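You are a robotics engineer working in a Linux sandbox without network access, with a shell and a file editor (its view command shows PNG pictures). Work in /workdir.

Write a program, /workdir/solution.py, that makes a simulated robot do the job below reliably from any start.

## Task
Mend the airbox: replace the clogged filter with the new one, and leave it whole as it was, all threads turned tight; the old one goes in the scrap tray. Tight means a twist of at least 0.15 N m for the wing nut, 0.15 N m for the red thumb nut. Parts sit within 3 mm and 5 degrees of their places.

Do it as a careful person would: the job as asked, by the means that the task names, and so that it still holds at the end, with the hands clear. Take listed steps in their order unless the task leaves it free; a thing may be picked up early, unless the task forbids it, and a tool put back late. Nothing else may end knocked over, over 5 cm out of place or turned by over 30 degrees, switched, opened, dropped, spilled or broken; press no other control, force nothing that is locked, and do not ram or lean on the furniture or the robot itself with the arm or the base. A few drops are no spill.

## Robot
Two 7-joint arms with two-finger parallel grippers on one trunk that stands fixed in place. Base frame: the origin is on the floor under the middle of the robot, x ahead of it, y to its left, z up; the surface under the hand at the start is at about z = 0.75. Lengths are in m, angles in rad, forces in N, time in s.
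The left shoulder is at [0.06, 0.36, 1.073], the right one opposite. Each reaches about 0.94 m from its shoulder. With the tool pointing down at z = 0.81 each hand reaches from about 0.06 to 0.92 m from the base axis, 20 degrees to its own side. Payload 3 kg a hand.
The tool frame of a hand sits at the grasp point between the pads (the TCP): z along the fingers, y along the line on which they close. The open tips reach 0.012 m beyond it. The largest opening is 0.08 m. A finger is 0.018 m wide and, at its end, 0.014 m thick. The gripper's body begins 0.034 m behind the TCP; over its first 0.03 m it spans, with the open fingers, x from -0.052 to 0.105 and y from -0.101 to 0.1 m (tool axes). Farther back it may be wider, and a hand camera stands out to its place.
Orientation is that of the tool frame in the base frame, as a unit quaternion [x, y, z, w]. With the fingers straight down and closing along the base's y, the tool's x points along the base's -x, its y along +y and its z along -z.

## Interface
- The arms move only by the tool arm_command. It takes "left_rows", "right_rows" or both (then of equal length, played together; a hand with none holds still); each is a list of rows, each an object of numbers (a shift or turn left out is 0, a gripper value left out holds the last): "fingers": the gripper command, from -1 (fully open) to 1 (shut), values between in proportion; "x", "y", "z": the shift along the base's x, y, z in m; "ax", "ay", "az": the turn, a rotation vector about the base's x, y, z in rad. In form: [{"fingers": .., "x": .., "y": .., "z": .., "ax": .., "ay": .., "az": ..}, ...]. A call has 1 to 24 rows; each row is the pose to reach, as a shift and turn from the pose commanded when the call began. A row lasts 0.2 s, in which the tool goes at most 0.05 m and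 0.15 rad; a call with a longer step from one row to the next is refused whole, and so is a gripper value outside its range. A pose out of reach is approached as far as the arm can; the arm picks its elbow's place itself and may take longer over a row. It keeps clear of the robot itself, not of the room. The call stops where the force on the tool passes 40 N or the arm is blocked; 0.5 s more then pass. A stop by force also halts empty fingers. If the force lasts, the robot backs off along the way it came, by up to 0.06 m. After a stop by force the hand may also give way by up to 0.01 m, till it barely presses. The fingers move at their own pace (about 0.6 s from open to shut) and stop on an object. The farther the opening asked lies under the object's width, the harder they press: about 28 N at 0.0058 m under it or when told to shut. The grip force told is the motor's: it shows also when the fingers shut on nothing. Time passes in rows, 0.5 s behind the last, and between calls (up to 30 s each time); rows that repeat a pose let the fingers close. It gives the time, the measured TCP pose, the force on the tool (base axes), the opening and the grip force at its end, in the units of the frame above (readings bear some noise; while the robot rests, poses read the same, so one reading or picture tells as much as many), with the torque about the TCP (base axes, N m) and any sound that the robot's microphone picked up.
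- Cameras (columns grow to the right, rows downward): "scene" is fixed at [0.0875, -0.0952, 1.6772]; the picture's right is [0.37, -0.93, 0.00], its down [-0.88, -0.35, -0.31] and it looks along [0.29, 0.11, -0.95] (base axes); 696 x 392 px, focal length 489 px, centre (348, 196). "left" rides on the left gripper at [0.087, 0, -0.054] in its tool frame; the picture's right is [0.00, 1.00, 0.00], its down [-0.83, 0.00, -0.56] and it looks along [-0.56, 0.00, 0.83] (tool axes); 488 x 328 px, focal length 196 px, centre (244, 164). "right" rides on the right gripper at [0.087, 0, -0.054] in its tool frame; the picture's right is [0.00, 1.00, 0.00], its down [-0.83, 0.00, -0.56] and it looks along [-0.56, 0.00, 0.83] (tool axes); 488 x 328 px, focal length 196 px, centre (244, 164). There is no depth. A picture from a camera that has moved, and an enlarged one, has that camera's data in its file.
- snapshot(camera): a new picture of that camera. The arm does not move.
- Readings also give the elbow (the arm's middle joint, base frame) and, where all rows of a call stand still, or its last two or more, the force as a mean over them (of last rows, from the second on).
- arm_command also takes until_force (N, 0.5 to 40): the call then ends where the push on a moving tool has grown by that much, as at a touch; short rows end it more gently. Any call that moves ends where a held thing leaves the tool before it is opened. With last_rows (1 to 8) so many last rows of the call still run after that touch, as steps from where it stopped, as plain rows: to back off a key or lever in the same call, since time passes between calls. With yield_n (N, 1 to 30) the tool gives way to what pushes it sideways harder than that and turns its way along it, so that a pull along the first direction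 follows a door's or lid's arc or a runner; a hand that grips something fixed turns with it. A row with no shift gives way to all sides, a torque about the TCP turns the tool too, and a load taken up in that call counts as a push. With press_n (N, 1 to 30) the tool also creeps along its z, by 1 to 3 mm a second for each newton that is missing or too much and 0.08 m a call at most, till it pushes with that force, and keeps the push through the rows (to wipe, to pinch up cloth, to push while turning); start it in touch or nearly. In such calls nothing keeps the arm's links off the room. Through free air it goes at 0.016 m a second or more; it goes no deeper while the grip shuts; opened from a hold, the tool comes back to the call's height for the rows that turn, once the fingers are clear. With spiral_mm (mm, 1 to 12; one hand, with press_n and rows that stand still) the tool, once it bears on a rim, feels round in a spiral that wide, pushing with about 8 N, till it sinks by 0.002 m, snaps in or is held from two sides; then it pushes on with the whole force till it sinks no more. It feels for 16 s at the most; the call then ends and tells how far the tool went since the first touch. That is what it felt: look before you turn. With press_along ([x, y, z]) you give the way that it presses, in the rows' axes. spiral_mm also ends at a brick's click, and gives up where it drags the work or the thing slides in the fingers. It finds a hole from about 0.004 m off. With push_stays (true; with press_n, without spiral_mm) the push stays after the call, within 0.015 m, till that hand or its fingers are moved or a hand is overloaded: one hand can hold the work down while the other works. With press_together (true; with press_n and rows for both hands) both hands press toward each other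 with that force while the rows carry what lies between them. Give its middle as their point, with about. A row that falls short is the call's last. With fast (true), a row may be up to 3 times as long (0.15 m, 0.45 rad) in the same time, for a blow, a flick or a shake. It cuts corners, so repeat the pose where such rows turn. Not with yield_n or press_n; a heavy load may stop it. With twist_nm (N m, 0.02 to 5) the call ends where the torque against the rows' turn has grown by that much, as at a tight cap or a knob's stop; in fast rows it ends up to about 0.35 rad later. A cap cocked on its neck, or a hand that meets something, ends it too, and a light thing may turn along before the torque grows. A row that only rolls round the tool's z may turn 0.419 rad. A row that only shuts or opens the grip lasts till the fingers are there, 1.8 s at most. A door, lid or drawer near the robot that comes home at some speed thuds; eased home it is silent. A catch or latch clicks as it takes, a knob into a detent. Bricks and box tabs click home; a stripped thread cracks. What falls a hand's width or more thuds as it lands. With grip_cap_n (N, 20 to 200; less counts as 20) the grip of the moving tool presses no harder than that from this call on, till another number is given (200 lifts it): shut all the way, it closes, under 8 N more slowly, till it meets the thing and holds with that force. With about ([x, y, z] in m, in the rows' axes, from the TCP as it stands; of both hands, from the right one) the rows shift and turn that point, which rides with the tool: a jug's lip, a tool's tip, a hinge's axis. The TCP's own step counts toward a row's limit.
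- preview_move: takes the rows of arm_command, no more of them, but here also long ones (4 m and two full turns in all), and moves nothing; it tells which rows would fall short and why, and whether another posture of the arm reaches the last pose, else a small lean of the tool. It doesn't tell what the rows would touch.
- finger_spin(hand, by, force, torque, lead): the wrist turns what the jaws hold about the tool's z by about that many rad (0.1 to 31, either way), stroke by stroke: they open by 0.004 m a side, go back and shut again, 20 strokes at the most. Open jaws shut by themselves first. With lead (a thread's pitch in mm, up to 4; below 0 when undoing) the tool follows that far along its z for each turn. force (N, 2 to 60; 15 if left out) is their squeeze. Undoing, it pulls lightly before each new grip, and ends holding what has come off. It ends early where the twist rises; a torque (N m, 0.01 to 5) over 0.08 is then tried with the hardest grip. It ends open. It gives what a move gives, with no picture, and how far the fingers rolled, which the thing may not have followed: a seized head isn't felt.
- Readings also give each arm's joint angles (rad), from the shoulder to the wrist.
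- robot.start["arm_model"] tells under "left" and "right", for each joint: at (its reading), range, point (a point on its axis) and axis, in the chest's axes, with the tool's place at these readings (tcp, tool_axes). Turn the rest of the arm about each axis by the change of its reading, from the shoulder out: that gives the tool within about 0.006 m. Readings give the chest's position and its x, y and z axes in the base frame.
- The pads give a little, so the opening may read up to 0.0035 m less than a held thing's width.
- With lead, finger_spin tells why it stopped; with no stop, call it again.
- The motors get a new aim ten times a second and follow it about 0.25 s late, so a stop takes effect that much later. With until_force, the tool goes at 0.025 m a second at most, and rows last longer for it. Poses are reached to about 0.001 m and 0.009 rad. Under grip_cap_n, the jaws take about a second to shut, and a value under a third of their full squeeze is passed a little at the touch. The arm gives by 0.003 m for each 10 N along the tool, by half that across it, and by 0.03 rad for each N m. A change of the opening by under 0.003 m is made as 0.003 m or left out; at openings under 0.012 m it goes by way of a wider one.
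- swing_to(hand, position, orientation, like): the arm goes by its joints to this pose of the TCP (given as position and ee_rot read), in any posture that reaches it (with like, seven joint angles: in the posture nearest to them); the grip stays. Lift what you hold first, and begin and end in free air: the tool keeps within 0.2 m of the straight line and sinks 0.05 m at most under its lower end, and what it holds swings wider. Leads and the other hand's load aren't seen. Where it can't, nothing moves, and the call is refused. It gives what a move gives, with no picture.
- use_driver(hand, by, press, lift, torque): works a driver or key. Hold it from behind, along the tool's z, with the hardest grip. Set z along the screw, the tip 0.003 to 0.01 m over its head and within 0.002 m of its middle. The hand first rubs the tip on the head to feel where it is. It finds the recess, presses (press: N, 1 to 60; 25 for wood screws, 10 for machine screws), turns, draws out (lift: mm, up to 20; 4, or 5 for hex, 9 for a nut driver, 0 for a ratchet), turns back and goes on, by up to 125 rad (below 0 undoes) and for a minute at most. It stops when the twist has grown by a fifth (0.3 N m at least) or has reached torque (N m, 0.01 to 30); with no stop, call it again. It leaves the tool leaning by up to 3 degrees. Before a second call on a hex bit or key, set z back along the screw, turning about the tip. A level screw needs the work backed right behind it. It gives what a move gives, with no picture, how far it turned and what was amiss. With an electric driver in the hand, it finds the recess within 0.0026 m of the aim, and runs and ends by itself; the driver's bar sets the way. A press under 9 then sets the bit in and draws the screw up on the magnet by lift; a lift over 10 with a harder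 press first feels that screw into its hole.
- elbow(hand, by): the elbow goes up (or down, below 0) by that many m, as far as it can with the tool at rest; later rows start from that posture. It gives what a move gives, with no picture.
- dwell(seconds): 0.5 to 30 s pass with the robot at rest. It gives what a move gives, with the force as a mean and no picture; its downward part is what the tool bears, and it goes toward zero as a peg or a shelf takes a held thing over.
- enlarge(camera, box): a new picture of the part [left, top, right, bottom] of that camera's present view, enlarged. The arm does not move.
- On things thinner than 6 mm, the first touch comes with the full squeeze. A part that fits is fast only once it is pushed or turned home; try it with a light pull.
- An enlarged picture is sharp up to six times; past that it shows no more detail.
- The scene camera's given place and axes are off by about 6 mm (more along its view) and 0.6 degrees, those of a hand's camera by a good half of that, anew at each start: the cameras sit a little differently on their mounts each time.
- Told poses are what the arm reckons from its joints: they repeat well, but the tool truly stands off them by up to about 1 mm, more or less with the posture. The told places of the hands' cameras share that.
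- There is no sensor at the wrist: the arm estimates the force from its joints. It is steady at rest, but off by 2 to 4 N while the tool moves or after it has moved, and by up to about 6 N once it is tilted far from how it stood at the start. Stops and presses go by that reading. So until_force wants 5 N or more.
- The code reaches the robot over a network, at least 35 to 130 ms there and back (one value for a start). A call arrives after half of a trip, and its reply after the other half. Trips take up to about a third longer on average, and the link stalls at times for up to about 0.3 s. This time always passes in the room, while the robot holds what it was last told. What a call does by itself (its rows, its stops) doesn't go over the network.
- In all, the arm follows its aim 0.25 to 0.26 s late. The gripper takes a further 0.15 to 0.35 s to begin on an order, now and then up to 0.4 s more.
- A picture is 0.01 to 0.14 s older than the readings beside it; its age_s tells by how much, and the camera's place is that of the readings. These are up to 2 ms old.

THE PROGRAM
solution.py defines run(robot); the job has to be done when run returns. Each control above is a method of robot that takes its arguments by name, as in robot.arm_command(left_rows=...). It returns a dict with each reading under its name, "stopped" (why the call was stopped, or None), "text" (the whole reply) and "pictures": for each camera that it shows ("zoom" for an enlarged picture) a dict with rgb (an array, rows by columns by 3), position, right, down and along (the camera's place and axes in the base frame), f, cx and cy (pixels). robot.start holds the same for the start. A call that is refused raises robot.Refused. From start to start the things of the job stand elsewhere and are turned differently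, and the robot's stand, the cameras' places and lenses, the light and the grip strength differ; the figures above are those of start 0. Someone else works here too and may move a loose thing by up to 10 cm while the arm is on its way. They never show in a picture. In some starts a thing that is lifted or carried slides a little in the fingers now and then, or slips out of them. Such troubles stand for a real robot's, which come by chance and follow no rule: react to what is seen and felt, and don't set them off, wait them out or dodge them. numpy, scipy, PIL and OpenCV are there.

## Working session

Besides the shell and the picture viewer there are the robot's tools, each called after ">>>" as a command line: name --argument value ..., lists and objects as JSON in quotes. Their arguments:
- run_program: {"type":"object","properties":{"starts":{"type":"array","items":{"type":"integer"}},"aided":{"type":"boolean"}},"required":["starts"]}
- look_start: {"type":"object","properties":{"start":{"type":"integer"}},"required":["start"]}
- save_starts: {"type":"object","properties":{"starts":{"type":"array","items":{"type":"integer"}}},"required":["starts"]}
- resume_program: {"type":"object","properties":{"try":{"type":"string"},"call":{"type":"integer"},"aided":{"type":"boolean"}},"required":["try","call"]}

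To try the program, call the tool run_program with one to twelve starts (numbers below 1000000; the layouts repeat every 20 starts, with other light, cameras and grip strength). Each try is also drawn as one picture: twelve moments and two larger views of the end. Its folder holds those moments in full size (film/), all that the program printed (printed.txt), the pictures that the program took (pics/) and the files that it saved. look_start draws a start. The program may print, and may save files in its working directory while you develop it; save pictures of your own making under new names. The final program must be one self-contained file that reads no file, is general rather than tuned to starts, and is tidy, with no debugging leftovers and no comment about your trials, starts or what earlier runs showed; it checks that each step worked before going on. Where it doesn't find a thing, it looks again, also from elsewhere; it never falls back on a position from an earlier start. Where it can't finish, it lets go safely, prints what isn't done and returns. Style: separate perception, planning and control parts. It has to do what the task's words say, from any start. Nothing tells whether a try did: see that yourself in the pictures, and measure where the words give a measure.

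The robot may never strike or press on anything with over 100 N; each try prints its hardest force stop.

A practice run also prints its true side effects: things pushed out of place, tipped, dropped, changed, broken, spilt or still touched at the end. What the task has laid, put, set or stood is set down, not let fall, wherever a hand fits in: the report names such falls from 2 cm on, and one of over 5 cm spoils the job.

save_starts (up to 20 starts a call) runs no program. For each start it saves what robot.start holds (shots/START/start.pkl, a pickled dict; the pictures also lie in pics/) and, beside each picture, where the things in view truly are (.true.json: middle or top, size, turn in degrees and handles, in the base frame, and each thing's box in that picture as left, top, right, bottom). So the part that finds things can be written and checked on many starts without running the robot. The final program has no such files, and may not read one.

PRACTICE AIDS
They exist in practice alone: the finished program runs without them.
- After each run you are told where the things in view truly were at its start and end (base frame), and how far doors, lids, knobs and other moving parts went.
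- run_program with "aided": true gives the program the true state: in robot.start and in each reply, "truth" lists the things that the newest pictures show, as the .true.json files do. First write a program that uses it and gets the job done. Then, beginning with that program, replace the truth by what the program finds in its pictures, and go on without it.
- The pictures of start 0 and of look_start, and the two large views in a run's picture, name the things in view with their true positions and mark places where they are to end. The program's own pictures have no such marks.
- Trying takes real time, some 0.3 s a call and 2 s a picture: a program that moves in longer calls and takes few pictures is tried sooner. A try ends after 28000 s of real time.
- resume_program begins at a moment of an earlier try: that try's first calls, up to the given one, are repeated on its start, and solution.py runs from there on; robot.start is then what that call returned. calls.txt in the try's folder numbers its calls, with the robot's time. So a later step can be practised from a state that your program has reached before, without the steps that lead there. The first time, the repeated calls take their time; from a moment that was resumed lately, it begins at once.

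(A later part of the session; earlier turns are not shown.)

```bash
cd /workdir && cat src/5_control.py
```

```text
# ----------------------------------------------------------------------------
# Control
# ----------------------------------------------------------------------------

ROLL_ROW = 0.405
WRIST_MIDDLE = -0.785
GIVE = 0.0003  # metres that the arm gives for each newton along the tool
ROLL_GIVE = 0.03  # radians that it gives for each newton metre


class Failure(Exception):
    """The job cannot go on."""


class Blocked(Failure):
    """There is no way to where the hand should go."""

    def __str__(self):
        return "no safe way for the hand"


class Lost(Failure):
    """A thing is nowhere to be seen, or lies down in the housing, which is deeper than the fingers are long."""

    def __init__(self, thing, how):
        super().__init__(f"the {thing.name} {how}")
        self.thing = thing


class Slipped(Exception):
    """The held part has left the fingers."""


def steps(start, end, most):
    """Even steps from start (left out) to end."""
    return np.linspace(start, end, int(np.ceil(abs(end - start) / most)) + 1)[1:].tolist()


def finger_command(opening):
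    return float(np.clip(1 - 2 * opening / FULL_OPENING, -1, 1))


class Arm:
    """One arm, with its last readings and the pose that it is commanded to (aim, aim_yaw)."""

    def __init__(self, robot, side):
        self.robot, self.side = robot, side
        self.read(robot.start)
        self.aim, self.aim_yaw = self.pose, self.yaw

    def read(self, reply):
        def value(name):
            return np.array(reply[f"{self.side}_{name}"], float)

        self.pose = Pose(value("position"), Rotation.from_quat(value("ee_rot")).as_matrix())
        self.push, self.twist = value("contact_force")[2], value("moment")[2]
        self.opening, self.squeeze = float(value("grip_width")), float(value("grip_force"))
        self.stopped = reply.get("stopped")
        self.joints = q = value("joint angles")
        rough = (q[0] + q[2] - q[4] - q[6]) * (1 if self.side == "right" else -1)
        self.yaw = rough + wrap(self.pose.yaw - rough)
        self.middle_yaw = self.yaw + q[6] - WRIST_MIDDLE

    @property
    def place(self):
        """The aim as (x, y, z, yaw, pitch)."""
        pitch = pitch_of(self.aim)
        return np.r_[self.aim.p, self.aim_yaw, pitch * (abs(pitch) > 0.02)]

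    def command(self, rows, goal, goal_yaw, **options):
        """Play the rows. True if they ran to their end."""
        self.read(self.robot.arm_command(**{f"{self.side}_rows": rows}, **options))
        self.aim, self.aim_yaw = goal, goal_yaw
        short = np.linalg.norm(self.pose.p - goal.p) > 0.012 or abs(self.yaw - goal_yaw) > 0.1
        if self.stopped or short:
            self.aim, self.aim_yaw = self.pose, self.yaw
        return not (self.stopped or short)

    def wait(self, seconds):
        self.read(self.robot.dwell(seconds=seconds))

    def trust_readings(self):
        """In free air the hand stands at its aim: drop an aim that has strayed from the readings."""
        if np.abs(self.pose.p - self.aim.p).max() > 0.0013:
            self.aim, self.aim_yaw = self.pose, self.yaw

    def move(self, goal, step=0.035, **options):
        """Go straight to the place, in rows of at most step metres. True if nothing stopped the hand."""
        start, goal = self.place, np.asarray(goal, float)
        count = int(np.ceil(max(np.linalg.norm((goal - start)[:3]) / step, np.abs(goal - start)[3:].sum() / 0.135, 1)))
        places = np.linspace(start, goal, count + 1)[1:]
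        for first in range(0, count, 20):
            rows = []
            for place in places[first:first + 20]:
                pose = hand_at(place)
                values = np.r_[pose.p - self.aim.p, turn_vector(pose.R @ self.aim.R.T)]
                rows.append(dict(zip(("x", "y", "z", "ax", "ay", "az"), values.tolist())))
            if not self.command(rows, pose, place[3], **options):
                return False
        return True

    def settle_on(self, goal, **options):
        """Like move, but it makes up for how far the hand now stands beside its aim."""
        return self.move(goal + np.r_[np.clip(self.aim.p - self.pose.p, -0.0015, 0.0015), 0, 0], **options)

    def rise(self, height, step=0.015, **options):
        return self.move(raised(self.place, height), step, **options)

    def back_off(self, distance, step=0.015):
        return self.move(backed(self.place, distance), step)

    def roll(self, yaw):
        """Turn the hand about the upright through the TCP."""
        if self.place[4]:
            return self.move(np.r_[self.place[:3], yaw, self.place[4]])
        angle = yaw - self.aim_yaw
        rows = [{"az": a} for a in steps(0, angle, ROLL_ROW)]
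        return abs(angle) < 1e-3 or self.command(rows, self.aim.moved(spin=(0, 0, angle)), yaw)

    @property
    def askew(self):
        """Has the upper arm wandered round its own axis? That costs reach."""
        return abs(self.joints[2]) > 1.0

    def keep_elbow_up(self):
        if abs(np.sin(self.joints[1]) * np.sin(self.joints[2])) > 0.12:
            with suppress(self.robot.Refused):
                self.read(self.robot.elbow(hand=self.side, by=0.3))

    def straighten(self):
        """Go back to the posture with the elbow over the line from shoulder to hand. The hand strays a little on the way."""
        place = self.place * MIRROR[self.side]
        bearing = np.arctan2(*(place[:2] - SHOULDER)[::-1])
        like = [bearing, 0, 0, self.joints[3], 0, self.joints[5], bearing - place[3]]
        try:
            self.read(self.robot.swing_to(hand=self.side, position=self.aim.p.tolist(), like=np.array(like).tolist(),
                                          orientation=Rotation.from_matrix(self.aim.R).as_quat().tolist()))
        except self.robot.Refused:
            return
        self.aim, self.aim_yaw = self.pose, self.yaw

    def grip(self, opening):
        self.command([{"fingers": finger_command(opening)}], self.aim, self.aim_yaw)

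    def regrip(self, opening, position, yaw, sweep=0.0, lean=0.0):
        """In one call: go to the position, open, roll to the yaw, shut, and roll by the sweep, leaning with that force."""
        shift = dict(zip("xyz", (position - self.aim.p).tolist()))
        back, sink = yaw - self.aim_yaw, lean * GIVE
        rows = [shift, {**shift, "fingers": finger_command(opening)}]
        rows += [{**shift, "az": a} for a in steps(0, back, ROLL_ROW)]
        rows += [{**shift, "az": back, "fingers": 1}]
        rows += [{**shift, "z": shift["z"] - sink, "az": a} for a in steps(back, back + sweep, ROLL_ROW)]
        return self.command(rows, Pose(position - sink * UP, turn((0, 0, back + sweep)) @ self.aim.R), yaw + sweep)

    def twist_through(self, angles, lean=None):
        """Roll through the angles, while the hand leans on the work with that force or keeps its height."""
        sink = 0.0 if lean is None else self.aim.p[2] - self.pose.p[2] + lean * GIVE
        return self.command([{"az": a, "z": -sink} for a in angles], self.aim.moved(-sink * UP, (0, 0, angles[-1])),
                            self.aim_yaw + angles[-1])

    def ease_off(self):
        """Stop leaning on the work."""
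        self.twist_through([0.0], 0)

    def felt_twist(self):
        """The torque against a clockwise roll, but for an offset: from its reading and from how far the wrist lags."""
        return (self.twist + 2 * (self.yaw - self.aim_yaw) / ROLL_GIVE) / 3

    def feel_in(self, width):
        """Feel round with what the hand holds, which bears on a rim, in a spiral of that width, until it sinks in."""
        self.command([{}, {}], self.aim, self.aim_yaw, press_n=8, spiral_mm=1000 * width)
        self.aim, self.aim_yaw = self.pose, self.yaw


class Pilot:
    """Moves the working hand clear of all that is known, and watches over what it holds."""

    def __init__(self, arm, world):
        self.arm, self.world, self.knocks = arm, world, 0
        self.widths = None  # the openings between which the fingers stand while they hold the part

    def grips(self):
        return self.widths[0] < self.arm.opening < self.widths[1]

    def seize(self, part, widths):
        """Close the fingers on the part. True if they come to stand between those openings; else they open again."""
        arm, before, self.widths = self.arm, self.arm.opening, widths
        arm.grip(part.width + 0.009 if part.spread else 0.0)
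        if self.grips() and not arm.stopped:
            return True
        arm.grip(before)
        return False

    def checked(self, went):
        """Pass on how a move ended, unless the held part is gone."""
        part = self.world.held
        if part and not (self.grips() and (part.spread or self.arm.squeeze > 10)):
            self.arm.wait(1.5)
            if not self.grips():
                print(f"The {part.name} has slipped out of the fingers.")
                raise Slipped
        return went

    def follow(self, way):
        """Go from place to place, in short legs between which the elbow is kept up."""
        arm = self.arm
        for corner in way:
            if np.linalg.norm(corner[:3] - arm.aim.p) < 0.01 and abs(corner[3] - arm.aim_yaw) > 0.5 and not arm.place[4]:
                if not self.checked(arm.roll(corner[3])):
                    return False
            start = arm.place
            leg = 0.08 if max(abs(start[4]), abs(corner[4])) > 0.15 else 0.36
            length = max(np.linalg.norm((corner - start)[:3]), np.abs(corner - start)[3:].sum() / 4.5)
            for share in steps(0, 1, leg / length) if length > 0.0005 else ():
                if not self.checked(arm.move(start + share * (corner - start), step=0.03)):
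                    return False
                arm.keep_elbow_up()
                arm.trust_readings()
        return True

    def try_travel(self, goal):
        """Go to the place over or round all that is known. False if there is no way."""
        arm, world, goal = self.arm, self.world, np.array(goal, float)
        if (np.abs(goal - arm.place) < (0.012, 0.012, 0.012, 0.1, 0.1)).all() and self.follow([goal]):
            return True
        for margin in (0.015, 0.03, 0.05):
            way = route(world, world.obstacles(), hand_balls(arm.opening, world.held, world.hold), arm.place, goal, margin)
            if way is None:
                return False
            if self.follow(way):
                return True
            if "limit" in (arm.stopped or ""):
                self.recoil()
        return False

    def recoil(self):
        """Rise from something that the hand has run into; give up if that happens again and again."""
        self.knocks += 1
        self.checked(self.arm.rise(0.05, until_force=15))
        if self.knocks > 3:
            raise Failure("the hand keeps running into something that it has not seen")

    def start_afresh(self):
        """Go up into free air and straighten the arm there."""
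        for escape in ((0, 0, 0.04), (0.04, 0, 0.02), None):
            if self.try_travel(free_air(self.world)) or not escape:
                break
            self.checked(self.arm.move(self.arm.place + (*escape, 0, 0), 0.015, until_force=15))
        if self.arm.pose.p[2] > BENCH + 0.2:
            self.arm.straighten()
            note("straightened", self.arm.joints)

    def travel_to_any(self, goals):
        """Go to the first of the places to which there is a way. Gives its number."""
        for afresh in (False, True):
            if afresh:
                self.start_afresh()
            for k, goal in enumerate(goals):
                if self.try_travel(goal):
                    return k
        raise Blocked

    def travel(self, goal):
        self.travel_to_any([goal])
```

```bash
cd /workdir && sed -n 1,330p src/6_job.py
```

```text
# ----------------------------------------------------------------------------
# Looking: where the camera goes, and what its pictures tell about the world
# ----------------------------------------------------------------------------

SURVEY = [(0.42, -0.2, 1.1, 0, 0.3), (0.42, 0.03, 1.1, 0, 0.3), (0.36, -0.1, 1.15, 0, 0.15), (0.48, 0.12, 1.1, 0.5, 0.3),
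          (0.4, -0.18, 1.12, -0.5, 0.3)]
SEEN = 0.48  # the least likeness of a thing that is really there


class Eyes:
    def __init__(self, camera, pilot):
        self.camera, self.pilot, self.arm, self.world = camera, pilot, pilot.arm, pilot.world

    def view(self):
        world, tool = self.world, self.arm.pose
        riders = [(fingers_model(self.arm.opening), tool)]
        if world.held:
            riders.append((world.held.model, tool * world.hold))
        return self.camera.view(riders, [(thing.model, pose) for thing, pose in world.obstacles()])

    def survey(self):
        """Find the closed box, calibrate the camera on it, and find all else on the bench."""
        arm, world = self.arm, self.world
        for count in (2, 5, 5):
            arm.move(np.r_[arm.aim.p[:2], 1.12, 0, 0])
            views = []
            for place in SURVEY[:count]:
                arm.move(place)
                views.append(self.view())
            box, score = find_closed_box(world.cover.model, views)
            if score > SEEN and self.calibrate_on(box, views) and self.find_surroundings(views):
                for part in world.parts:
                    if part is not world.new_filter:
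                        world.put_inside(part)
                return
        raise Failure("the airbox and the things round it were not all found")

    def calibrate_on(self, box, far_views):
        arm, world = self.arm, self.world
        views = {0: list(far_views), 1: [], 2: []}
        for y, z, quarters in ((0, 0.18, 0), (0, 0.09, 0), (0, 0.09, 2), (0, 0.09, 1), (STUD_Y, 0.07, 0), (-STUD_Y, 0.07, 0)):
            yaw = box.yaw + quarters * np.pi / 2
            if abs(yaw - arm.aim_yaw) > 1:
                arm.roll(yaw)
            arm.move(np.r_[box.apply((0, y, z)), yaw, 0])
            view = self.view()
            views[quarters] += [view, self.camera.close_up(view, box.apply((0, 0, 0.02)), 0.045)]
        error, box, score = calibrate(views[0], views[2], views[1], world.cover.model, box)
        note("calibrated", error.p * 1000, score)
        if score > 0.27:
            self.camera.error, world.housing.pose = error, box.moved((0, 0, -RIM))
        return score > 0.27

    def find_surroundings(self, views):
        world, box = self.world, self.world.housing.pose
        tray, tray_score = find_coloured(world.tray.model, views, BENCH)
        new_filter, filter_score = find_coloured(world.new_filter.model, views, BENCH)
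        if min(tray_score, filter_score) < SEEN:
            return False
        corner, corner_score = find_bench_corner(views, box, tray)
        leaflet, leaflet_score = search(world.leaflet.model, views, Pose(box.p + (0.28, 0, 0)), 0.18, 0.35)
        note("surroundings", tray_score, filter_score, corner_score, leaflet_score)
        if corner_score < 0.12 or leaflet_score < 0.25:
            return False
        world.tray.pose, world.new_filter.pose, world.corner, world.leaflet.pose = tray, new_filter, corner, leaflet
        return True

    def close_ups(self, view, thing, pose):
        """The view, with enlarged pictures of what tells most about the thing's place."""
        world = self.world
        if thing is world.housing:
            balls = [(pose.apply((0, y, 0.076)), 0.02) for y in (-STUD_Y, STUD_Y)]
        elif thing is world.cover:
            balls = [(pose.apply((0, 0, 0.02)), 0.04)]
        else:
            balls = [(pose.apply((0, 0, 0.7 * thing.model.height)), thing.model.radius + 0.008)] * (thing is not world.tray)
        return [view] + [self.camera.close_up(view, *ball) for ball in balls if view.shows(ball[0])]

    def sight(self, thing, view=None, span=0.012, swing=0.35):
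        """Look for the thing on its level, near where it is thought to be, and note its pose. True if it is seen."""
        world, view = self.world, view or self.view()

        def stud_unseen(pose):
            tips = pose.apply([(0, y, SIDE_STUD_TOP) for y in (-STUD_Y, STUD_Y)])
            return float(thing is world.housing and not view.sample(view.clear(), tips).all())

        def near(views, guess):
            return search(thing.model, views, guess, 0.004, 0.003 / thing.model.radius, 0.0005)

        wide = search(thing.model, [view], thing.pose, span, np.pi if thing is world.wing_nut else swing, handicap=stud_unseen)
        pose, score = max(wide, near([view], thing.pose), key=lambda f: f[1])
        if score > 0.2:
            pose, score = near(self.close_ups(view, thing, pose), pose)
        note("sight", thing, pose, score)
        unmoved = np.linalg.norm(pose.p - thing.pose.p) < 0.003 and abs(wrap(pose.yaw - thing.pose.yaw)) < 0.03
        seen = score > SEEN - 0.12 * unmoved
        if seen:
            world.update(thing, pose)
        return seen

    def locate(self, thing, view=None):
        """Update the thing's pose. True if it was where it was thought to be, so that the hand has not moved."""
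        if self.sight(thing, view):
            return True
        self.hunt(thing)
        return False

    def check_box(self):
        """See where the box stands now."""
        box = self.world.housing.pose
        self.pilot.travel((*box.apply((0.02, 0, 0.17)), box.yaw, 0))
        if not self.sight(self.world.box, span=0.02):
            self.hunt(self.world.box)

    def hunt(self, thing):
        """Look from several places for a thing that is not where it was, or may not lie as it did."""
        world = self.world
        note("HUNT", thing)
        print(f"Looking for the {thing.name}.")
        if thing in (world.box, world.housing, world.tray):
            found = self.hunt_standing(thing)
        elif thing in world.inside:
            found = self.hunt_standing(world.box) and self.examine(thing, thing.middle) or self.hunt_part(thing)
        else:
            found = self.hunt_part(thing)
        if not found:
            raise Lost(thing, "was not found")

    def hunt_standing(self, thing):
        """For a thing that can only have been shifted and turned on the bench."""
        return any(self.sight(thing, view, 0.13, np.pi) for view in self.views_of(thing, thing.middle, (0.19, 0.24)))

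    def hunt_part(self, part):
        """For a part that may lie anywhere and anyhow."""
        tried = []
        for point, count in plan_search(self.world, part):
            views = list(islice(self.views_of(part, point, (0.2, 0.25)), count))
            for clue, axis in (self.colour_clues if part.model.tint else self.shape_clues)(part, views, point):
                if sum(np.linalg.norm(clue - other) < 0.016 + 0.3 * part.model.radius for other in tried) < 2:
                    tried.append(clue)
                    if self.examine(part, clue, axis):
                        return True
        return False

    def views_of(self, thing, point, heights, axis=UP):
        """Views down on the point, from one side after the other."""
        for place in plan_lookouts(self.world, thing, point, heights, axis)[:6]:
            if self.pilot.try_travel(place):
                yield self.view()

    def patches(self, part, view, z):
        """Places on the level z where the view shows patches of the part's colour that nothing known accounts for."""
        known = [(thing.model, pose) for thing, pose in self.world.obstacles(part) if thing is not self.world.tray]
        area = np.pi * part.model.radius ** 2
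        return blobs(view, part.model.tint, z, 0.04 * area, 4 * area, known)

    def sees_in_housing(self, part):
        """Does the floor of the open housing show the part's colour, seen from over either end?"""
        world = self.world
        for y in (-0.05, 0.05):
            box = world.housing.pose
            self.pilot.travel((*box.apply((0.04, y, 0.17)), box.yaw, 0))
            patches = self.patches(part, self.view(), BENCH + 0.012)
            note("inside", part, [box.local(p).round(3).tolist() for p in patches], peek=True)
            if any(map(world.over_box, patches)):
                return True
        return False

    def colour_clues(self, part, views, point):
        """Where the views, which look at the point, show the part's colour: guesses at its middle and axis, likeliest first."""
        world = self.world
        for view in views:
            clues = [clue for place in self.patches(part, view, BENCH + part.model.middle[2])
                     for clue in world.rests_in_line(view.pose.p, place, part)]
            note("clues", part, np.round(clues, 3).tolist(), peek=True)
            clues = sorted((c for c in clues if world.has_room_for(part, c)), key=lambda c: np.linalg.norm(c - point))
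            yield from product(clues[:3], [UP])

    def shape_clues(self, part, views, point):
        """The same by the part's edges: flat on the bench, leaning on something, on its seat, or on top of other things."""
        world, model = self.world, part.model.detailed
        flat, leaning = ([model.grounded(pose, BENCH) for pose in model.lying_at(point, rests)]
                         for rests in (model.rests[:1], model.rests[1:]))
        seated = model.lying_at(world.seat(part).p + model.middle, model.rests[:1])
        on_top = np.arange(0.012, world.top_near(point, model.radius + 0.04, part) - BENCH + 0.013, 0.01)
        for guesses, span, heights in ((flat, 0.16, [0.002]), (seated, 0.09, [0, 0.008, 0.016]), (leaning, 0.12, [0.002]),
                                       (flat, 0.09, on_top)):
            if any(view.shows(guesses[0].p) for view in views):
                pose, score = search_lying(model, views, guesses, span, heights, 0.004, partial(world.could_lie, part))
                note("clues", part, pose, pose.tilt, span, score, peek=True)
                if score > 0.25:
                    yield pose.apply(model.middle), pose.R[:, 2]

    def examine(self, part, point, axis=UP):
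        """Look at the point from several sides for the part, however it lies, and note its pose. True if it is there."""
        world, model, views, marks = self.world, part.model.detailed, [], []
        span, sure = 0.012 + 0.3 * model.radius, 0.6 if model.tint else 0.44 if part is world.cover else 0.53
        heights = model.radius + np.array([0.08, 0.12, 0.17])
        for view in islice(self.views_of(part, point, heights, axis), 2 if model.tint else 3):
            patches = self.patches(part, view, point[2]) if part.small else []
            marks.append(next((p for p in patches if np.linalg.norm(p - point) < 0.05), point))
            radius = model.radius + span + np.linalg.norm(marks[-1] - point) / 2
            views.append(self.camera.close_up(view, (marks[-1] + point) / 2, radius))
        if not views:
            return False
        seen, miss = crossing([view.pose.p for view in views], marks)
        if len(views) > 1 and miss < 0.005 and np.linalg.norm(seen - point) < 0.06:
            point = np.r_[seen[:2], max(seen[2], BENCH + 0.006)]
        for _ in range(2):
            pose, score = search_lying(model, views, model.lying_at(point, model.rests), span, np.linspace(-0.6, 0.6, 9) * span,
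                                       max(0.0015, model.radius / 30), partial(world.could_lie, part))
            note("examined", part, pose, pose.tilt, point.round(4).tolist(), score)
            if score < 0.7 * sure or np.abs(pose.apply(model.middle) - point).max() < 0.5 * span:
                break
            point = pose.apply(model.middle)
        if score < sure - 0.08 * (part.small and abs(model.lowest(pose) - BENCH) < 0.005):
            return False
        if pose.tilt < 0.15:
            flat = Pose.level(*pose.p[:2], BENCH if abs(pose.p[2] - BENCH) < 0.003 else pose.p[2], pose.yaw)
            flat = refine(model, flat, views, ON_A_LEVEL if model.symmetry else ON_A_LEVEL_ROUND, 0.001)
            if likeness(model, flat, views)[0] > score - 0.04:
                pose = flat
        elif part.small:
            pose = model.settled(pose)
        world.found(part, pose)
        return True

    def measure_hold(self, view):
        """Find how the part lies in the fingers. True if it is seen there."""
        world, tool = self.world, self.arm.pose
        part = world.held
        views = self.close_ups(view, part, tool * world.hold)
        rolls = (-0.15, 0, 0.15) if part is world.wing_nut else [0]
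        for span in (0.006, 0.016):
            pose, score = search_in_hand(part.model, views, tool, world.hold, rolls, span)
            note("hold", part, pose, score, tool.inverse() * pose)
            if score > SEEN:
                world.hold = tool.inverse() * pose
                return True
        return False

    def measure_stud(self, view, tip):
        pose, score = search(stud_model(), [self.camera.close_up(view, tip, 0.01)], Pose(tip), 0.003, step=0.0003)
        note("stud", (pose.p - tip) * 1000, score)
        return pose.p if score > SEEN else tip

    def rise_of(self, nut):
        """How far the nut stands over its seat, seen from over it and after a quarter turn; None if it is not on its stud."""
        arm, seat = self.arm, Pose((*nut.pose.p[:2], self.world.seat(nut).p[2]), nut.pose.R)
        views = self.close_ups(self.view(), nut, seat)
        arm.roll(arm.aim_yaw + np.copysign(np.pi / 2, arm.middle_yaw - arm.aim_yaw))
        views += self.close_ups(self.view(), nut, seat)
        pose, score = search_on_stud(nut.model, views, seat, np.pi / 2)
        note("rise", nut, pose, score, pose.p[2] - seat.p[2])
        if score < SEEN or np.linalg.norm((pose.p - self.world.seat(nut).p)[:2]) > 0.004:
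            return None
        nut.pose = pose
        return pose.p[2] - seat.p[2]


# ----------------------------------------------------------------------------
# Handling: taking parts, setting them down and fitting them
# ----------------------------------------------------------------------------

ASKEW = 0.17  # a box that has turned by more is put back


class Hand:
    """Takes parts from where they were last seen, and sets them down by feel."""

    def __init__(self, pilot):
        self.pilot, self.arm, self.world = pilot, pilot.arm, pilot.world
        self.in_doubt = False  # whether the held part may lie in the fingers otherwise than thought

    def hover_over(self, part, failed=()):
        """Bring the hand to a little short of the best grip that it can get to. Gives that grip."""
        grips = [place for place, _ in plan_grips(self.world, part, failed)[:8]]
        if not grips:
            raise Failure(f"the {part.name} lies where the hand cannot get at it")
        return grips[self.pilot.travel_to_any([backed(grip, HOVER) for grip in grips])]

    def close_in(self, grip):
        """Go on to the grip with the fingers ready. True if the hand got there; else it has gone back."""
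        arm = self.arm
        if arm.roll(grip[3]) and arm.move(backed(grip, 0.022), step=0.005, until_force=8):
            arm.settle_on(grip, step=0.004, until_force=8)
        if np.linalg.norm(arm.pose.p - grip[:3]) < 0.003:
            return True
        arm.move(backed(grip, HOVER))
        return False

    def grasp(self, part):
        """Grip the part and lift it clear. True if it is in the fingers; else the hand has gone back."""
        arm, world = self.arm, self.world
        if not self.pilot.seize(part, part.widths):
            arm.back_off(HOVER)
            return False
        under_studs = BENCH + MIDDLE_STUD_TOP - part.model.lowest(part.pose)
        lift = max(0.025, (under_studs + 0.012) * world.over_box(part.pose.p))
        self.in_doubt = part.pose.tilt > 0.15 or abs(arm.opening - part.width) > 0.0035
        world.take(part, gripped(part, arm.pose.inverse() * part.pose))
        self.pilot.checked(arm.back_off(lift, step=0.012))
        return True

    def let_go(self, level):
        """Open the fingers and rise. The part is taken to stand upright on the level, where it was left."""
        arm, world = self.arm, self.world
        part, pose = world.held, arm.pose * world.hold
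        part.pose, world.held = Pose.level(*pose.p[:2], level, pose.yaw), None
        arm.grip(0.008 if part.spread else max(part.ready, arm.opening + 0.01))
        arm.rise(HOVER)

    def gap_over(self, level):
        return self.world.held.model.lowest(self.arm.pose * self.world.hold) - level

    def press_down(self, level):
        """Lower the held part until it bears. Gives how far it then is over the level."""
        arm, checked = self.arm, self.pilot.checked
        if self.gap_over(level) < 0.006 or checked(arm.rise(0.004 - self.gap_over(level), 0.005, until_force=7)):
            checked(arm.rise(-0.0045 - self.gap_over(level), 0.0013, until_force=6))
        return self.gap_over(level)

    def set_down(self, point, yaw, leans=LEANS, tolerance=0.004):
        """Set the held part down on the point. True if it bore at just that height."""
        arm, world = self.arm, self.world
        self.pilot.travel(raised(setting_place(world.held, world.hold, point, yaw, leans), 0.035))
        gap = self.press_down(point[2])
        if gap > tolerance:
            self.pilot.checked(arm.rise(0.01))
```

```bash
cd /workdir && sed -n 330,640p src/6_job.py
```

```text
            self.pilot.checked(arm.rise(0.01))
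            gap = self.press_down(point[2])
        note("down", world.held, gap, arm.place.round(3).tolist(), (arm.pose * world.hold).tilt)
        if gap > tolerance:
            self.pilot.checked(arm.rise(HOVER))
            raise Blocked
        self.let_go(point[2])
        return gap < 0.004

    def park(self, avoid=()):
        """Set the held part down on a free spot. True if it stands there."""
        world, tried = self.world, []
        part = world.held
        while len(tried) < 4 and (spot := plan_parking(world, [*avoid, *tried])):
            try:
                return self.set_down(*spot, tolerance=0.004 + 0.007 * (len(tried) + self.in_doubt))
            except Blocked:
                if world.held is None:
                    raise
                tried.append((spot[0], 0.07))
        raise Failure(f"there is no room to put the {part.name} down")

    def lay_flat(self, plate, grip, hold):
        """Take the plate, which stands on edge, by its top; stand it on a free spot, and lower it there onto its back."""
        arm, world, pilot = self.arm, self.world, self.pilot
        arm.grip(ROUND_WALL)
        pilot.travel(raised(grip, HOVER))
        note("pinch", plate, grip.round(3).tolist())
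        if not self.close_in(grip):
            return
        if not pilot.seize(plate, (0.001, 0.006)):
            arm.rise(HOVER)
            return
        world.take(plate, hold)
        pilot.checked(arm.rise(BENCH + MIDDLE_STUD_TOP + 0.012 - plate.model.lowest(arm.pose * hold), 0.008))
        if not (way := plan_laying(world)):
            raise Failure(f"there is no room to lay the {plate.name} down")
        pilot.travel(raised(way[0], 0.02))
        self.press_down(BENCH)
        note("stood", plate, self.gap_over(BENCH), arm.opening, peek=True)
        world.held, plate.pose = None, Pose(np.r_[(way[0] + way[1])[:2] / 2, BENCH])
        arm.grip(ROUND_WALL)
        arm.move(way[1], step=0.006, until_force=12)
        arm.rise(HOVER)
        note("laid", plate, peek=True)

    def turn_over(self, plate, start, grip):
        """Take the plate that stands on its boss to a free spot; after a leaning grip it is left to sink onto its back."""
        arm, world, pilot = self.arm, self.world, self.pilot
        arm.grip(FULL_OPENING)
        pilot.travel(backed(start, HOVER))
        note("rim", plate, grip.round(3).tolist())
        if not (self.close_in(start) and arm.move(grip, step=0.004, until_force=8) and pilot.seize(plate, (0.06, 0.0795))):
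            arm.move(backed(start, HOVER))
            return
        world.take(plate, arm.pose.inverse() * plate.pose)
        self.in_doubt = True
        pilot.checked(arm.back_off(0.03))
        self.park()

    def withdraw(self):
        """Set down what the hand still holds, and take the hand clear."""
        arm, world = self.arm, self.world
        if world.held:
            with suppress(Failure, Slipped):
                self.park()
        if world.held:
            arm.rise(BENCH - arm.pose.p[2], 0.005, until_force=7)
            self.let_go(BENCH)
        elif arm.squeeze > 10:
            arm.grip(arm.opening + 0.012)
        if world.corner is None or not self.pilot.try_travel(RESTS[arm.side]):
            arm.rise(max(BENCH + 0.24 - arm.pose.p[2], 0), until_force=15)

    def fetch(self, part):
        """Bring the part to where the other hand, which waits meanwhile, gets at it."""
        world = self.world
        other, world.side = world.side, self.arm.side
        try:
            self.arm.grip(part.ready)
            if self.close_in(self.hover_over(part)) and self.grasp(part):
                if part in world.nuts:  # this hand does not look, so it leaves standing a nut up to the other
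                    world.hold = part.usual_hold()
                self.park()
        except Slipped:
            self.let_go(BENCH)
        finally:
            self.withdraw()
            world.side = other


class Handler(Hand):
    """The working hand, which looks before and after all that it does. Its helper is the other hand."""

    def __init__(self, eyes, helper):
        super().__init__(eyes.pilot)
        self.eyes, self.helper = eyes, helper

    def make_room(self, part):
        """While the hand cannot get at the part: lay it flat, move a neighbour aside, or have the helper fetch it."""
        for room in (0.11, 0.15, 0.19, 0.22):
            if plan_grips(self.world, part):
                return
            tilt = part.pose.tilt * (part is self.world.plate)
            if STEEP < tilt < 2 and (pinch := plan_pinch(self.world, part)):
                self.lay_flat(part, *pinch)
                self.eyes.hunt(part)
            elif tilt > 2 and (rim_grip := plan_rim_grip(self.world, part)):
                self.turn_over(part, *rim_grip)
            elif self.world.over_box(part.middle):
                raise Lost(part, "lies in the box, where the fingers do not get at it")
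            elif other := in_the_way(self.world, part):
                note("MAKE ROOM", other)
                self.set_aside(other, [(part.middle, room + other.model.radius)])
            else:
                note("MAKE ROOM helper")
                self.pilot.travel(RESTS[self.arm.side])
                self.helper.fetch(part)
                self.eyes.hunt(part)

    def reach_for(self, part, failed, roll=0.0):
        """Find the part and bring the open fingers round it. Gives the grip; those that do not work are added to the failed."""
        arm, eyes, hunted = self.arm, self.eyes, bool(failed)
        for _ in range(6):
            self.make_room(part)
            if abs(arm.opening - part.ready) > 0.003:
                arm.grip(part.ready)
            if arm.askew:
                self.pilot.start_afresh()
            self.hover_over(part, failed)
            if part.pose.tilt > 0.05 or eyes.sight(part) or hunted:
                grip = self.hover_over(part, failed) + (0, 0, 0, roll, 0)
                note("grip", part, grip.round(3).tolist())
                if self.close_in(grip):
                    return grip
                failed.append(grip)
            eyes.hunt(part)
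            hunted = True
        raise Failure(f"the hand did not get round the {part.name}")

    def pick(self, part):
        failed = []
        for _ in range(4):
            grip = self.reach_for(part, failed)
            if self.grasp(part):
                return
            failed.append(grip)
            self.eyes.hunt(part)
        raise Failure(f"the {part.name} could not be gripped")

    def set_down(self, point, yaw, leans=LEANS, tolerance=0.004):
        """Set the held part down on the point, and see how it lies. True if it stands there as it was set."""
        world, eyes = self.world, self.eyes
        part = world.held
        self.pilot.travel(raised(setting_place(part, world.hold, point, yaw, leans), HOVER))
        sure = eyes.measure_hold(eyes.view()) and not self.in_doubt and abs(upright_pitch(world.hold)) < 0.3
        if super().set_down(point, yaw, leans, tolerance) and sure:
            return eyes.locate(part)
        if not eyes.examine(part, part.middle):
            eyes.hunt(part)
        return False

    def scrap(self):
        """Set the held part into the tray. True if it is seen in there."""
        world, eyes = self.world, self.eyes
        part, tray = world.held, world.tray
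        for _ in range(4):
            self.pilot.travel((*tray.pose.p[:2], BENCH + 0.11, 0, 0))
            try:
                if eyes.locate(tray):
                    self.set_down(tray.pose.p + 0.004 * UP, 0.0)
                    eyes.locate(tray)
                    return world.in_tray(part)
            except Blocked:
                if world.held is None:
                    raise
        raise Failure(f"the {part.name} does not go into the tray")

    def empty_housing(self):
        """Tip out what lies on the housing's floor, and stand the housing back. Gives the point poured on."""
        arm, pilot = self.arm, self.pilot
        if not (plan := plan_pouring(self.world)):
            raise Failure("there is no room to empty the housing")
        grip, way, point = plan
        note("pour", grip, [place.round(3).tolist() for place in way], point)
        arm.grip(ROUND_WALL)
        pilot.travel(backed(grip, HOVER))
        if self.close_in(grip):
            arm.grip(0.0)
            pilot.follow(way)
            arm.wait(1.5)
            note("poured", self.world.wing_nut, arm.place, arm.pose.R[:, 2], arm.joints, peek=True)
            if arm.opening < 0.002:
                raise Failure("the housing has slipped out of the fingers")
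            if pilot.follow(way[-2::-1]) and arm.move(raised(grip, 0.025)):
                arm.rise(-0.028, 0.003, until_force=9)
            arm.grip(ROUND_WALL)
            arm.back_off(HOVER)
        return point

    def put_box_back(self, home):
        """Slide the closed box back by its knob if it has turned away from that pose."""
        arm, world = self.arm, self.world
        if abs(wrap(home.yaw - world.housing.pose.yaw)) > ASKEW:
            grip, box = self.reach_for(world.cover, []), world.housing.pose
            arm.grip(0.0)
            arm.move(grip + np.r_[home.p - box.p, wrap(home.yaw - box.yaw), 0], step=0.005, until_force=15)
            arm.grip(world.cover.ready)
            arm.rise(HOVER)
            world.update(world.housing, Pose.level(*arm.pose.p, box.yaw + arm.yaw - grip[3]))
            note("put back", np.degrees([home.yaw, box.yaw]).round())
            self.eyes.check_box()

    def aim_at_stud(self):
        """Bring the held part over its stud, and measure both. Gives the stud's tip, or None if the part hides too much."""
        world, eyes = self.world, self.eyes
        part = world.held
        for _ in range(5):
            box = world.housing.pose
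            over = world.stud_tip(part) + (box.R @ (0.08, 0, 0.05) if part is world.cover else 0.025 * UP)
            self.pilot.travel((*over + world.hold.p[2] * UP, box.yaw, 0))
            view = eyes.view()
            if not eyes.sight(world.box, view):
                if part is world.cover:
                    return None
                eyes.hunt(world.box)
            elif abs(wrap(world.housing.pose.yaw - box.yaw)) < 0.1:
                eyes.measure_hold(view)
                tip = world.stud_tip(part)
                return eyes.measure_stud(view, tip) if part in world.nuts else tip
        raise Failure("the box does not stay in its place")

    def fit(self, level):
        """Put the held part over its stud and lower it to the level. False if it does not go on as it is held."""
        arm, world, checked = self.arm, self.world, self.pilot.checked
        part = world.held
        for spiral in (0.0015, 0.0025, 0.0035):
            tip = self.aim_at_stud() if fit_for_stud(part, world.hold) else None
            if tip is None or not fit_for_stud(part, world.hold):
                return False
            yaw = world.housing.pose.yaw - wrap((Pose(R=DOWN) * world.hold).yaw, np.pi) * (part is world.cover)
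            place = setting_place(part, world.hold, tip, yaw)
            checked(arm.move(raised(place, 0.018)))
            entered = (checked(arm.move(raised(place, 0.009), until_force=8))
                       and checked(arm.settle_on(raised(place, 0.003), until_force=8))
                       and checked(arm.settle_on(raised(place, -0.004), until_force=6, step=0.0015)))
            gap = self.press_down(level) if entered else self.gap_over(level)
            note("fit", part, gap, (arm.pose.p - place[:3])[:2] * 1000)
            if gap > 0.002:
                checked(arm.feel_in(spiral))
                gap = self.gap_over(level) if self.gap_over(level) < 0.002 else self.press_down(level)
                note("felt", part, gap, (arm.pose.p - place[:3])[:2] * 1000)
            if -0.0035 < gap < 0.002:
                return True
            checked(arm.rise(place[2] + 0.015 - arm.aim.p[2], 0.01))
        return False

    def install(self):
        """Fit the held part, or else set it aside to take it afresh. True if it is seen in its place."""
        world, eyes = self.world, self.eyes
        part = world.held
        level = world.seat(part).p[2] + LOOSE * (part in world.nuts)
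        if self.in_doubt or not self.fit(level):
            self.in_doubt = True
            self.park()
            eyes.check_box()
            return False
        self.let_go(level)
        world.put_inside(part, part.pose)
        if part in world.nuts and eyes.rise_of(part) is None:
            eyes.hunt(part)
        elif part not in world.nuts:
            eyes.locate(part)
        return part in world.inside and abs(part.pose.p[2] - level) < 0.003

    def carry(self, part, deliver, good_enough=lambda: False):
        """Take the part and deliver it; take it again where that fails, unless it has come to lie well enough."""
        for _ in range(10):
            try:
                self.pick(part)
                if deliver():
                    return
            except Slipped:
                note("SLIPPED", part, self.arm.pose.p, peek=True)
                self.let_go(BENCH)
                self.eyes.hunt(part)
            if good_enough():
                return
        raise Failure(f"the {part.name} could not be put in its place")

    def set_aside(self, part, avoid=()):
        self.carry(part, partial(self.park, avoid), partial(lies_aside, self.world, part, avoid))


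# ----------------------------------------------------------------------------
# Threads
# ----------------------------------------------------------------------------

PITCH = 0.001 / (2 * np.pi)  # metres that a nut travels for each radian
LOOSE = 0.0062  # how high a nut lies over its seat when it is off the thread
SEATED = 0.0035  # the most that a seated nut may seem to stand over its seat
TIGHT = 0.15


class Spanner:
    """Turns nuts with the fingers. The box stands loose on the bench, so the hand leans on it while it twists hard."""

    def __init__(self, handler):
        self.handler, self.eyes, self.arm, self.world = handler, handler.eyes, handler.arm, handler.world

    def reach(self, nut):
```

```bash
cd /workdir && sed -n 640,910p src/6_job.py
```

```text
    def reach(self, nut):
        """Bring the fingers round the nut. The wing nut is turned by its hub, with the wings between the fingers."""
        self.handler.reach_for(nut, [], np.pi / 2 * nut.flat_sided)

    def grip_point(self, nut, rise):
        return np.r_[nut.pose.p[:2], self.world.seat(nut).p[2] + nut.grip_z + np.clip(rise, 0, LOOSE)]

    def stroke(self, nut, way):
        """The hand's yaw at the start of the next stroke, and its sweep; way is 1 to undo, -1 to do up."""
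        arm = self.arm
        if not nut.flat_sided:
            return arm.middle_yaw - 2 * way, 4.0 * way
        start = arm.middle_yaw - 0.8 * way
        start += wrap(arm.aim_yaw - start, np.pi)
        return start, arm.middle_yaw + way * np.pi / 2 - start

    def leave(self, nut):
        """Let go of the nut, and see where the box and the nut now are.

        Gives its rise, which is endless if it is off its stud.
        """
        arm = self.arm
        arm.grip(nut.ready)
        arm.rise(HOVER)
        yaw = arm.aim_yaw + np.pi / 2
        self.eyes.check_box()
        nut.pose = Pose.level(*nut.pose.p, yaw)
        for _ in range(3):
            self.handler.hover_over(nut)
            rise = self.eyes.rise_of(nut)
            if rise is not None:
                return rise
            self.eyes.hunt(nut)
            if nut not in self.world.inside:
                return np.inf
        raise Failure(f"the {nut.name} is not seen on its stud")

    def pull(self):
        """The force that it takes to raise the gripped nut a little."""
        arm = self.arm
        before = arm.push
        arm.rise(0.004, 0.002)
        force = before - arm.push
        arm.rise(-0.004, 0.002)
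        return force

    def unscrew(self, nut):
        """Turn the nut through the thread's whole length, until it looks and feels loose on its stud."""
        arm = self.arm
        for attempt in range(4):
            self.reach(nut)
            rise, (start, sweep) = 0.0, self.stroke(nut, 1)
            going = (arm.regrip(nut.ready, self.grip_point(nut, rise), start)
                     and arm.twist_through([0.0] + steps(0, 0.6, 0.08) + steps(0.6, sweep, 0.3), 15))
            arm.ease_off()
            while going and (rise := rise + sweep * PITCH) < LOOSE + 6 * PITCH:
                start, sweep = self.stroke(nut, 1)
                going = arm.regrip(nut.ready, self.grip_point(nut, rise + 2 * PITCH), start, sweep)
            pull = self.pull() if going else np.inf
            note("pull", nut, pull)
            if self.leave(nut) > LOOSE - 0.002 and (pull < 5 + 0.5 * attempt or nut not in self.world.inside):
                return
        raise Failure(f"the {nut.name} does not come loose")

    def run_down(self, nut, rise, until):
        """Spin the free nut down to that rise, or until it resists. False if a stroke was stopped."""
        arm, felt = self.arm, []
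        while rise > until + 0.3 * PITCH and not (len(felt) > 2 and min(felt[-2:]) > np.median(felt[:-2]) + 0.18):
            start, sweep = self.stroke(nut, -1)
            sweep = max(sweep, (until - rise) / PITCH)
            point = self.grip_point(nut, rise - 2 * PITCH)
            if rise < LOOSE - 2 * PITCH:
                going = arm.regrip(nut.ready, point, start, sweep, lean=4)
            else:
                going = arm.regrip(nut.ready, point, start) and arm.twist_through([0.0] + steps(0, sweep, 0.25), 6)
            if not going:
                return False
            rise += sweep * PITCH
            felt.append(arm.felt_twist())
        note("spun", nut, np.round(felt, 2).tolist(), arm.push)
        arm.ease_off()
        return True

    def idle_twists(self, nut):
        """What the twist reads while the open hand rolls as it does in tightening."""
        arm, felt = self.arm, []
        arm.grip(nut.ready)
        for _ in range(6):
            arm.twist_through([-0.08] * 2)
            felt.append(arm.felt_twist())
        arm.roll(arm.aim_yaw + 0.48)
        return felt

    def take_hold(self, nut, rise):
        """Grip the nut afresh for tightening. Gives how far the hand can then roll."""
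        self.arm.ease_off()
        start, sweep = self.stroke(nut, -1)
        self.arm.regrip(nut.ready, self.grip_point(nut, rise), start)
        return 0.4 - sweep

    def tighten(self, nut, rise):
        """Turn the nut in small steps until it resists. Gives the twist that it then bears."""
        arm, idle = self.arm, self.idle_twists(nut)
        felt, twists, zero, left = [], np.zeros(4), np.median(idle), 0.0
        while rise > -8 * PITCH and np.sum(twists > 0.1) < 20 and twists[-4:].mean() < (0.27 if nut.flat_sided else 0.19):
            if left <= 0:
                left = self.take_hold(nut, rise)
            angle = 0.07 if twists[-1] > 0.08 else 0.14
            if not arm.twist_through([-angle] * 2, 11):
                break
            rise, left = rise - angle * PITCH, left - angle
            felt.append(arm.felt_twist())
            zero = np.median(idle + felt[:-8])
            twists = np.r_[np.zeros(4), felt - zero]
            note("step", nut, rise / PITCH, twists[-1], arm.twist, arm.push, arm.pose.p[2], peek=twists[-1] > 0.08)
            if arm.pose.p[2] < self.grip_point(nut, rise)[2] - 0.002:
                if not nut.flat_sided and twists[-3:].mean() > 0.08:
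                    break
                left = 0.0
        twist = twists[-4:].mean()
        if not nut.flat_sided and twist < 0.26:
            twist = max(twist, self.wring(nut, zero))
        arm.ease_off()
        return twist

    def wring(self, nut, zero):
        """The last of the turn for a round nut.

        The pads pass on more twist the less the hand leans, and most in a brisk roll.
        """
        arm, twists = self.arm, []
        self.take_hold(nut, 0.0)
        for lean in (8, 7, 6, 5, 4, 3, 3):
            arm.twist_through([-0.08] * 2, lean)
            twists.append(arm.felt_twist() - zero)
            note("step", nut, 99.0, twists[-1], arm.twist, arm.push, arm.pose.p[2], peek=True)
            if len(twists) > 3 and np.mean(twists[-4:]) > 0.25:
                break
        else:
            arm.twist_through([-0.25] * 2, 4)
            note("brisk", nut)
        return np.mean(twists[-4:])

    def screw_down(self, nut):
        """Gives the twist that the nut was tightened to, or None if it has to be put on its stud again."""
        rise, margin = LOOSE, 3.5 * PITCH
        for _ in range(4):
            self.reach(nut)
            twist = self.tighten(nut, min(rise, margin)) if self.run_down(nut, rise, margin) else 0.0
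            note("done", nut, twist, peek=True)
            rise, margin = max(self.leave(nut), 0.0), 16 * PITCH
            if nut not in self.world.inside:
                return None
            if twist > TIGHT + 0.02:
                if rise < SEATED:
                    return twist
                self.unscrew(nut)
                return None
        if rise > SEATED:
            raise Failure(f"the {nut.name} does not screw down")
        return twist


# ----------------------------------------------------------------------------
# The job
# ----------------------------------------------------------------------------


class Job:
    """The right hand does the work; the left one waits aside until it has to fetch something."""

    def __init__(self, robot):
        self.robot, self.world = robot, World()
        right, left = (Pilot(Arm(robot, side), self.world) for side in ("right", "left"))
        self.handler = Handler(Eyes(Camera(robot, "right"), right), Hand(left))
        self.spanner = Spanner(self.handler)
        self.undone = []

    def get_ready(self):
        """Take the left arm out of the way, and look the bench over."""
        left = self.handler.helper.arm
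        left.move(np.r_[left.aim.p[:2], RESTS["left"][2], left.aim_yaw, 0])
        left.move(RESTS["left"])
        self.handler.eyes.survey()

    def take_off(self, part):
        if part in self.world.nuts:
            self.spanner.unscrew(part)
        self.handler.set_aside(part)

    def scrap(self, part):
        self.handler.carry(part, self.handler.scrap)

    def put_on(self, part):
        self.handler.carry(part, self.handler.install)

    def screw_on(self, nut):
        for _ in range(3):
            self.put_on(nut)
            home = self.world.housing.pose
            twist = self.spanner.screw_down(nut)
            if nut in self.world.thumb_nuts:
                self.handler.put_box_back(home)
            if twist is not None:
                print(f"The {nut.name} bears {twist:.2f} N m.")
                if twist < TIGHT:
                    self.undone.append(f"tighten the {nut.name}")
                return
        raise Failure(f"the {nut.name} does not take its thread")

    def recover(self, nut):
        """Find a nut that may have fallen into the housing, which holds nothing else by now; if so, pour it out."""
        handler = self.handler
        for _ in range(3):
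            handler.eyes.check_box()
            if not handler.eyes.sees_in_housing(nut):
                return handler.eyes.hunt(nut)
            nut.pose = Pose(handler.empty_housing())
        raise Failure(f"the {nut.name} does not come out of the housing")

    def steps_off(self, parts):
        """Steps, as (what is to be done, how), that take the parts off the box."""
        return [(f"put the {part.name} in the tray", partial(self.scrap, part)) if part is self.world.old_filter else
                (f"take off the {part.name}", partial(self.take_off, part)) for part in parts]

    def steps_on(self):
        """The steps that make the box whole."""
        world = self.world
        return [(f"fit the {part.name}", partial(self.screw_on if part in world.nuts else self.put_on, part))
                for part in (world.new_filter, world.plate, world.wing_nut, world.cover, *world.thumb_nuts)]

    def steps(self):
        world = self.world
        off = (*world.thumb_nuts, world.cover, world.wing_nut, world.plate, world.old_filter)
        return [("find the parts", self.get_ready), *self.steps_off(off), *self.steps_on()]

    def steps_after_losing(self, nut):
        """The steps that are left when the nut may lie in the open box: all else has to come out first."""
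        world = self.world
        world.inside = [part for part in world.inside if part is not nut]
        off = [part for part in (world.plate, world.old_filter, world.new_filter) if part in world.inside]
        return [*self.steps_off(off), (f"recover the {nut.name}", partial(self.recover, nut)), *self.steps_on()]

    def run(self):
        world, to_do, losses = self.world, self.steps(), 0
        try:
            while to_do:
                note("STEP", 13 - len(to_do))
                try:
                    to_do[0][1]()
                    del to_do[0]
                    if world.old_filter not in world.inside and not world.in_tray(world.old_filter):  # it had to make room
                        to_do = self.steps_off([world.old_filter]) + to_do
                except Lost as loss:
                    if loss.thing is not world.wing_nut or (losses := losses + 1) > 2:
                        raise
                    to_do = self.steps_after_losing(loss.thing)
        except Exception as trouble:
            note("TROUBLE", traceback.format_exc())
            print(f"Stopped: {trouble}.")
        self.undone += [words for words, _ in to_do]
        print(f"Not done: {'; '.join(self.undone)}." if self.undone else "The airbox is mended.")
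        with suppress(Failure, self.robot.Refused):
            self.handler.withdraw()


def run(robot):
    Job(robot).run()
```

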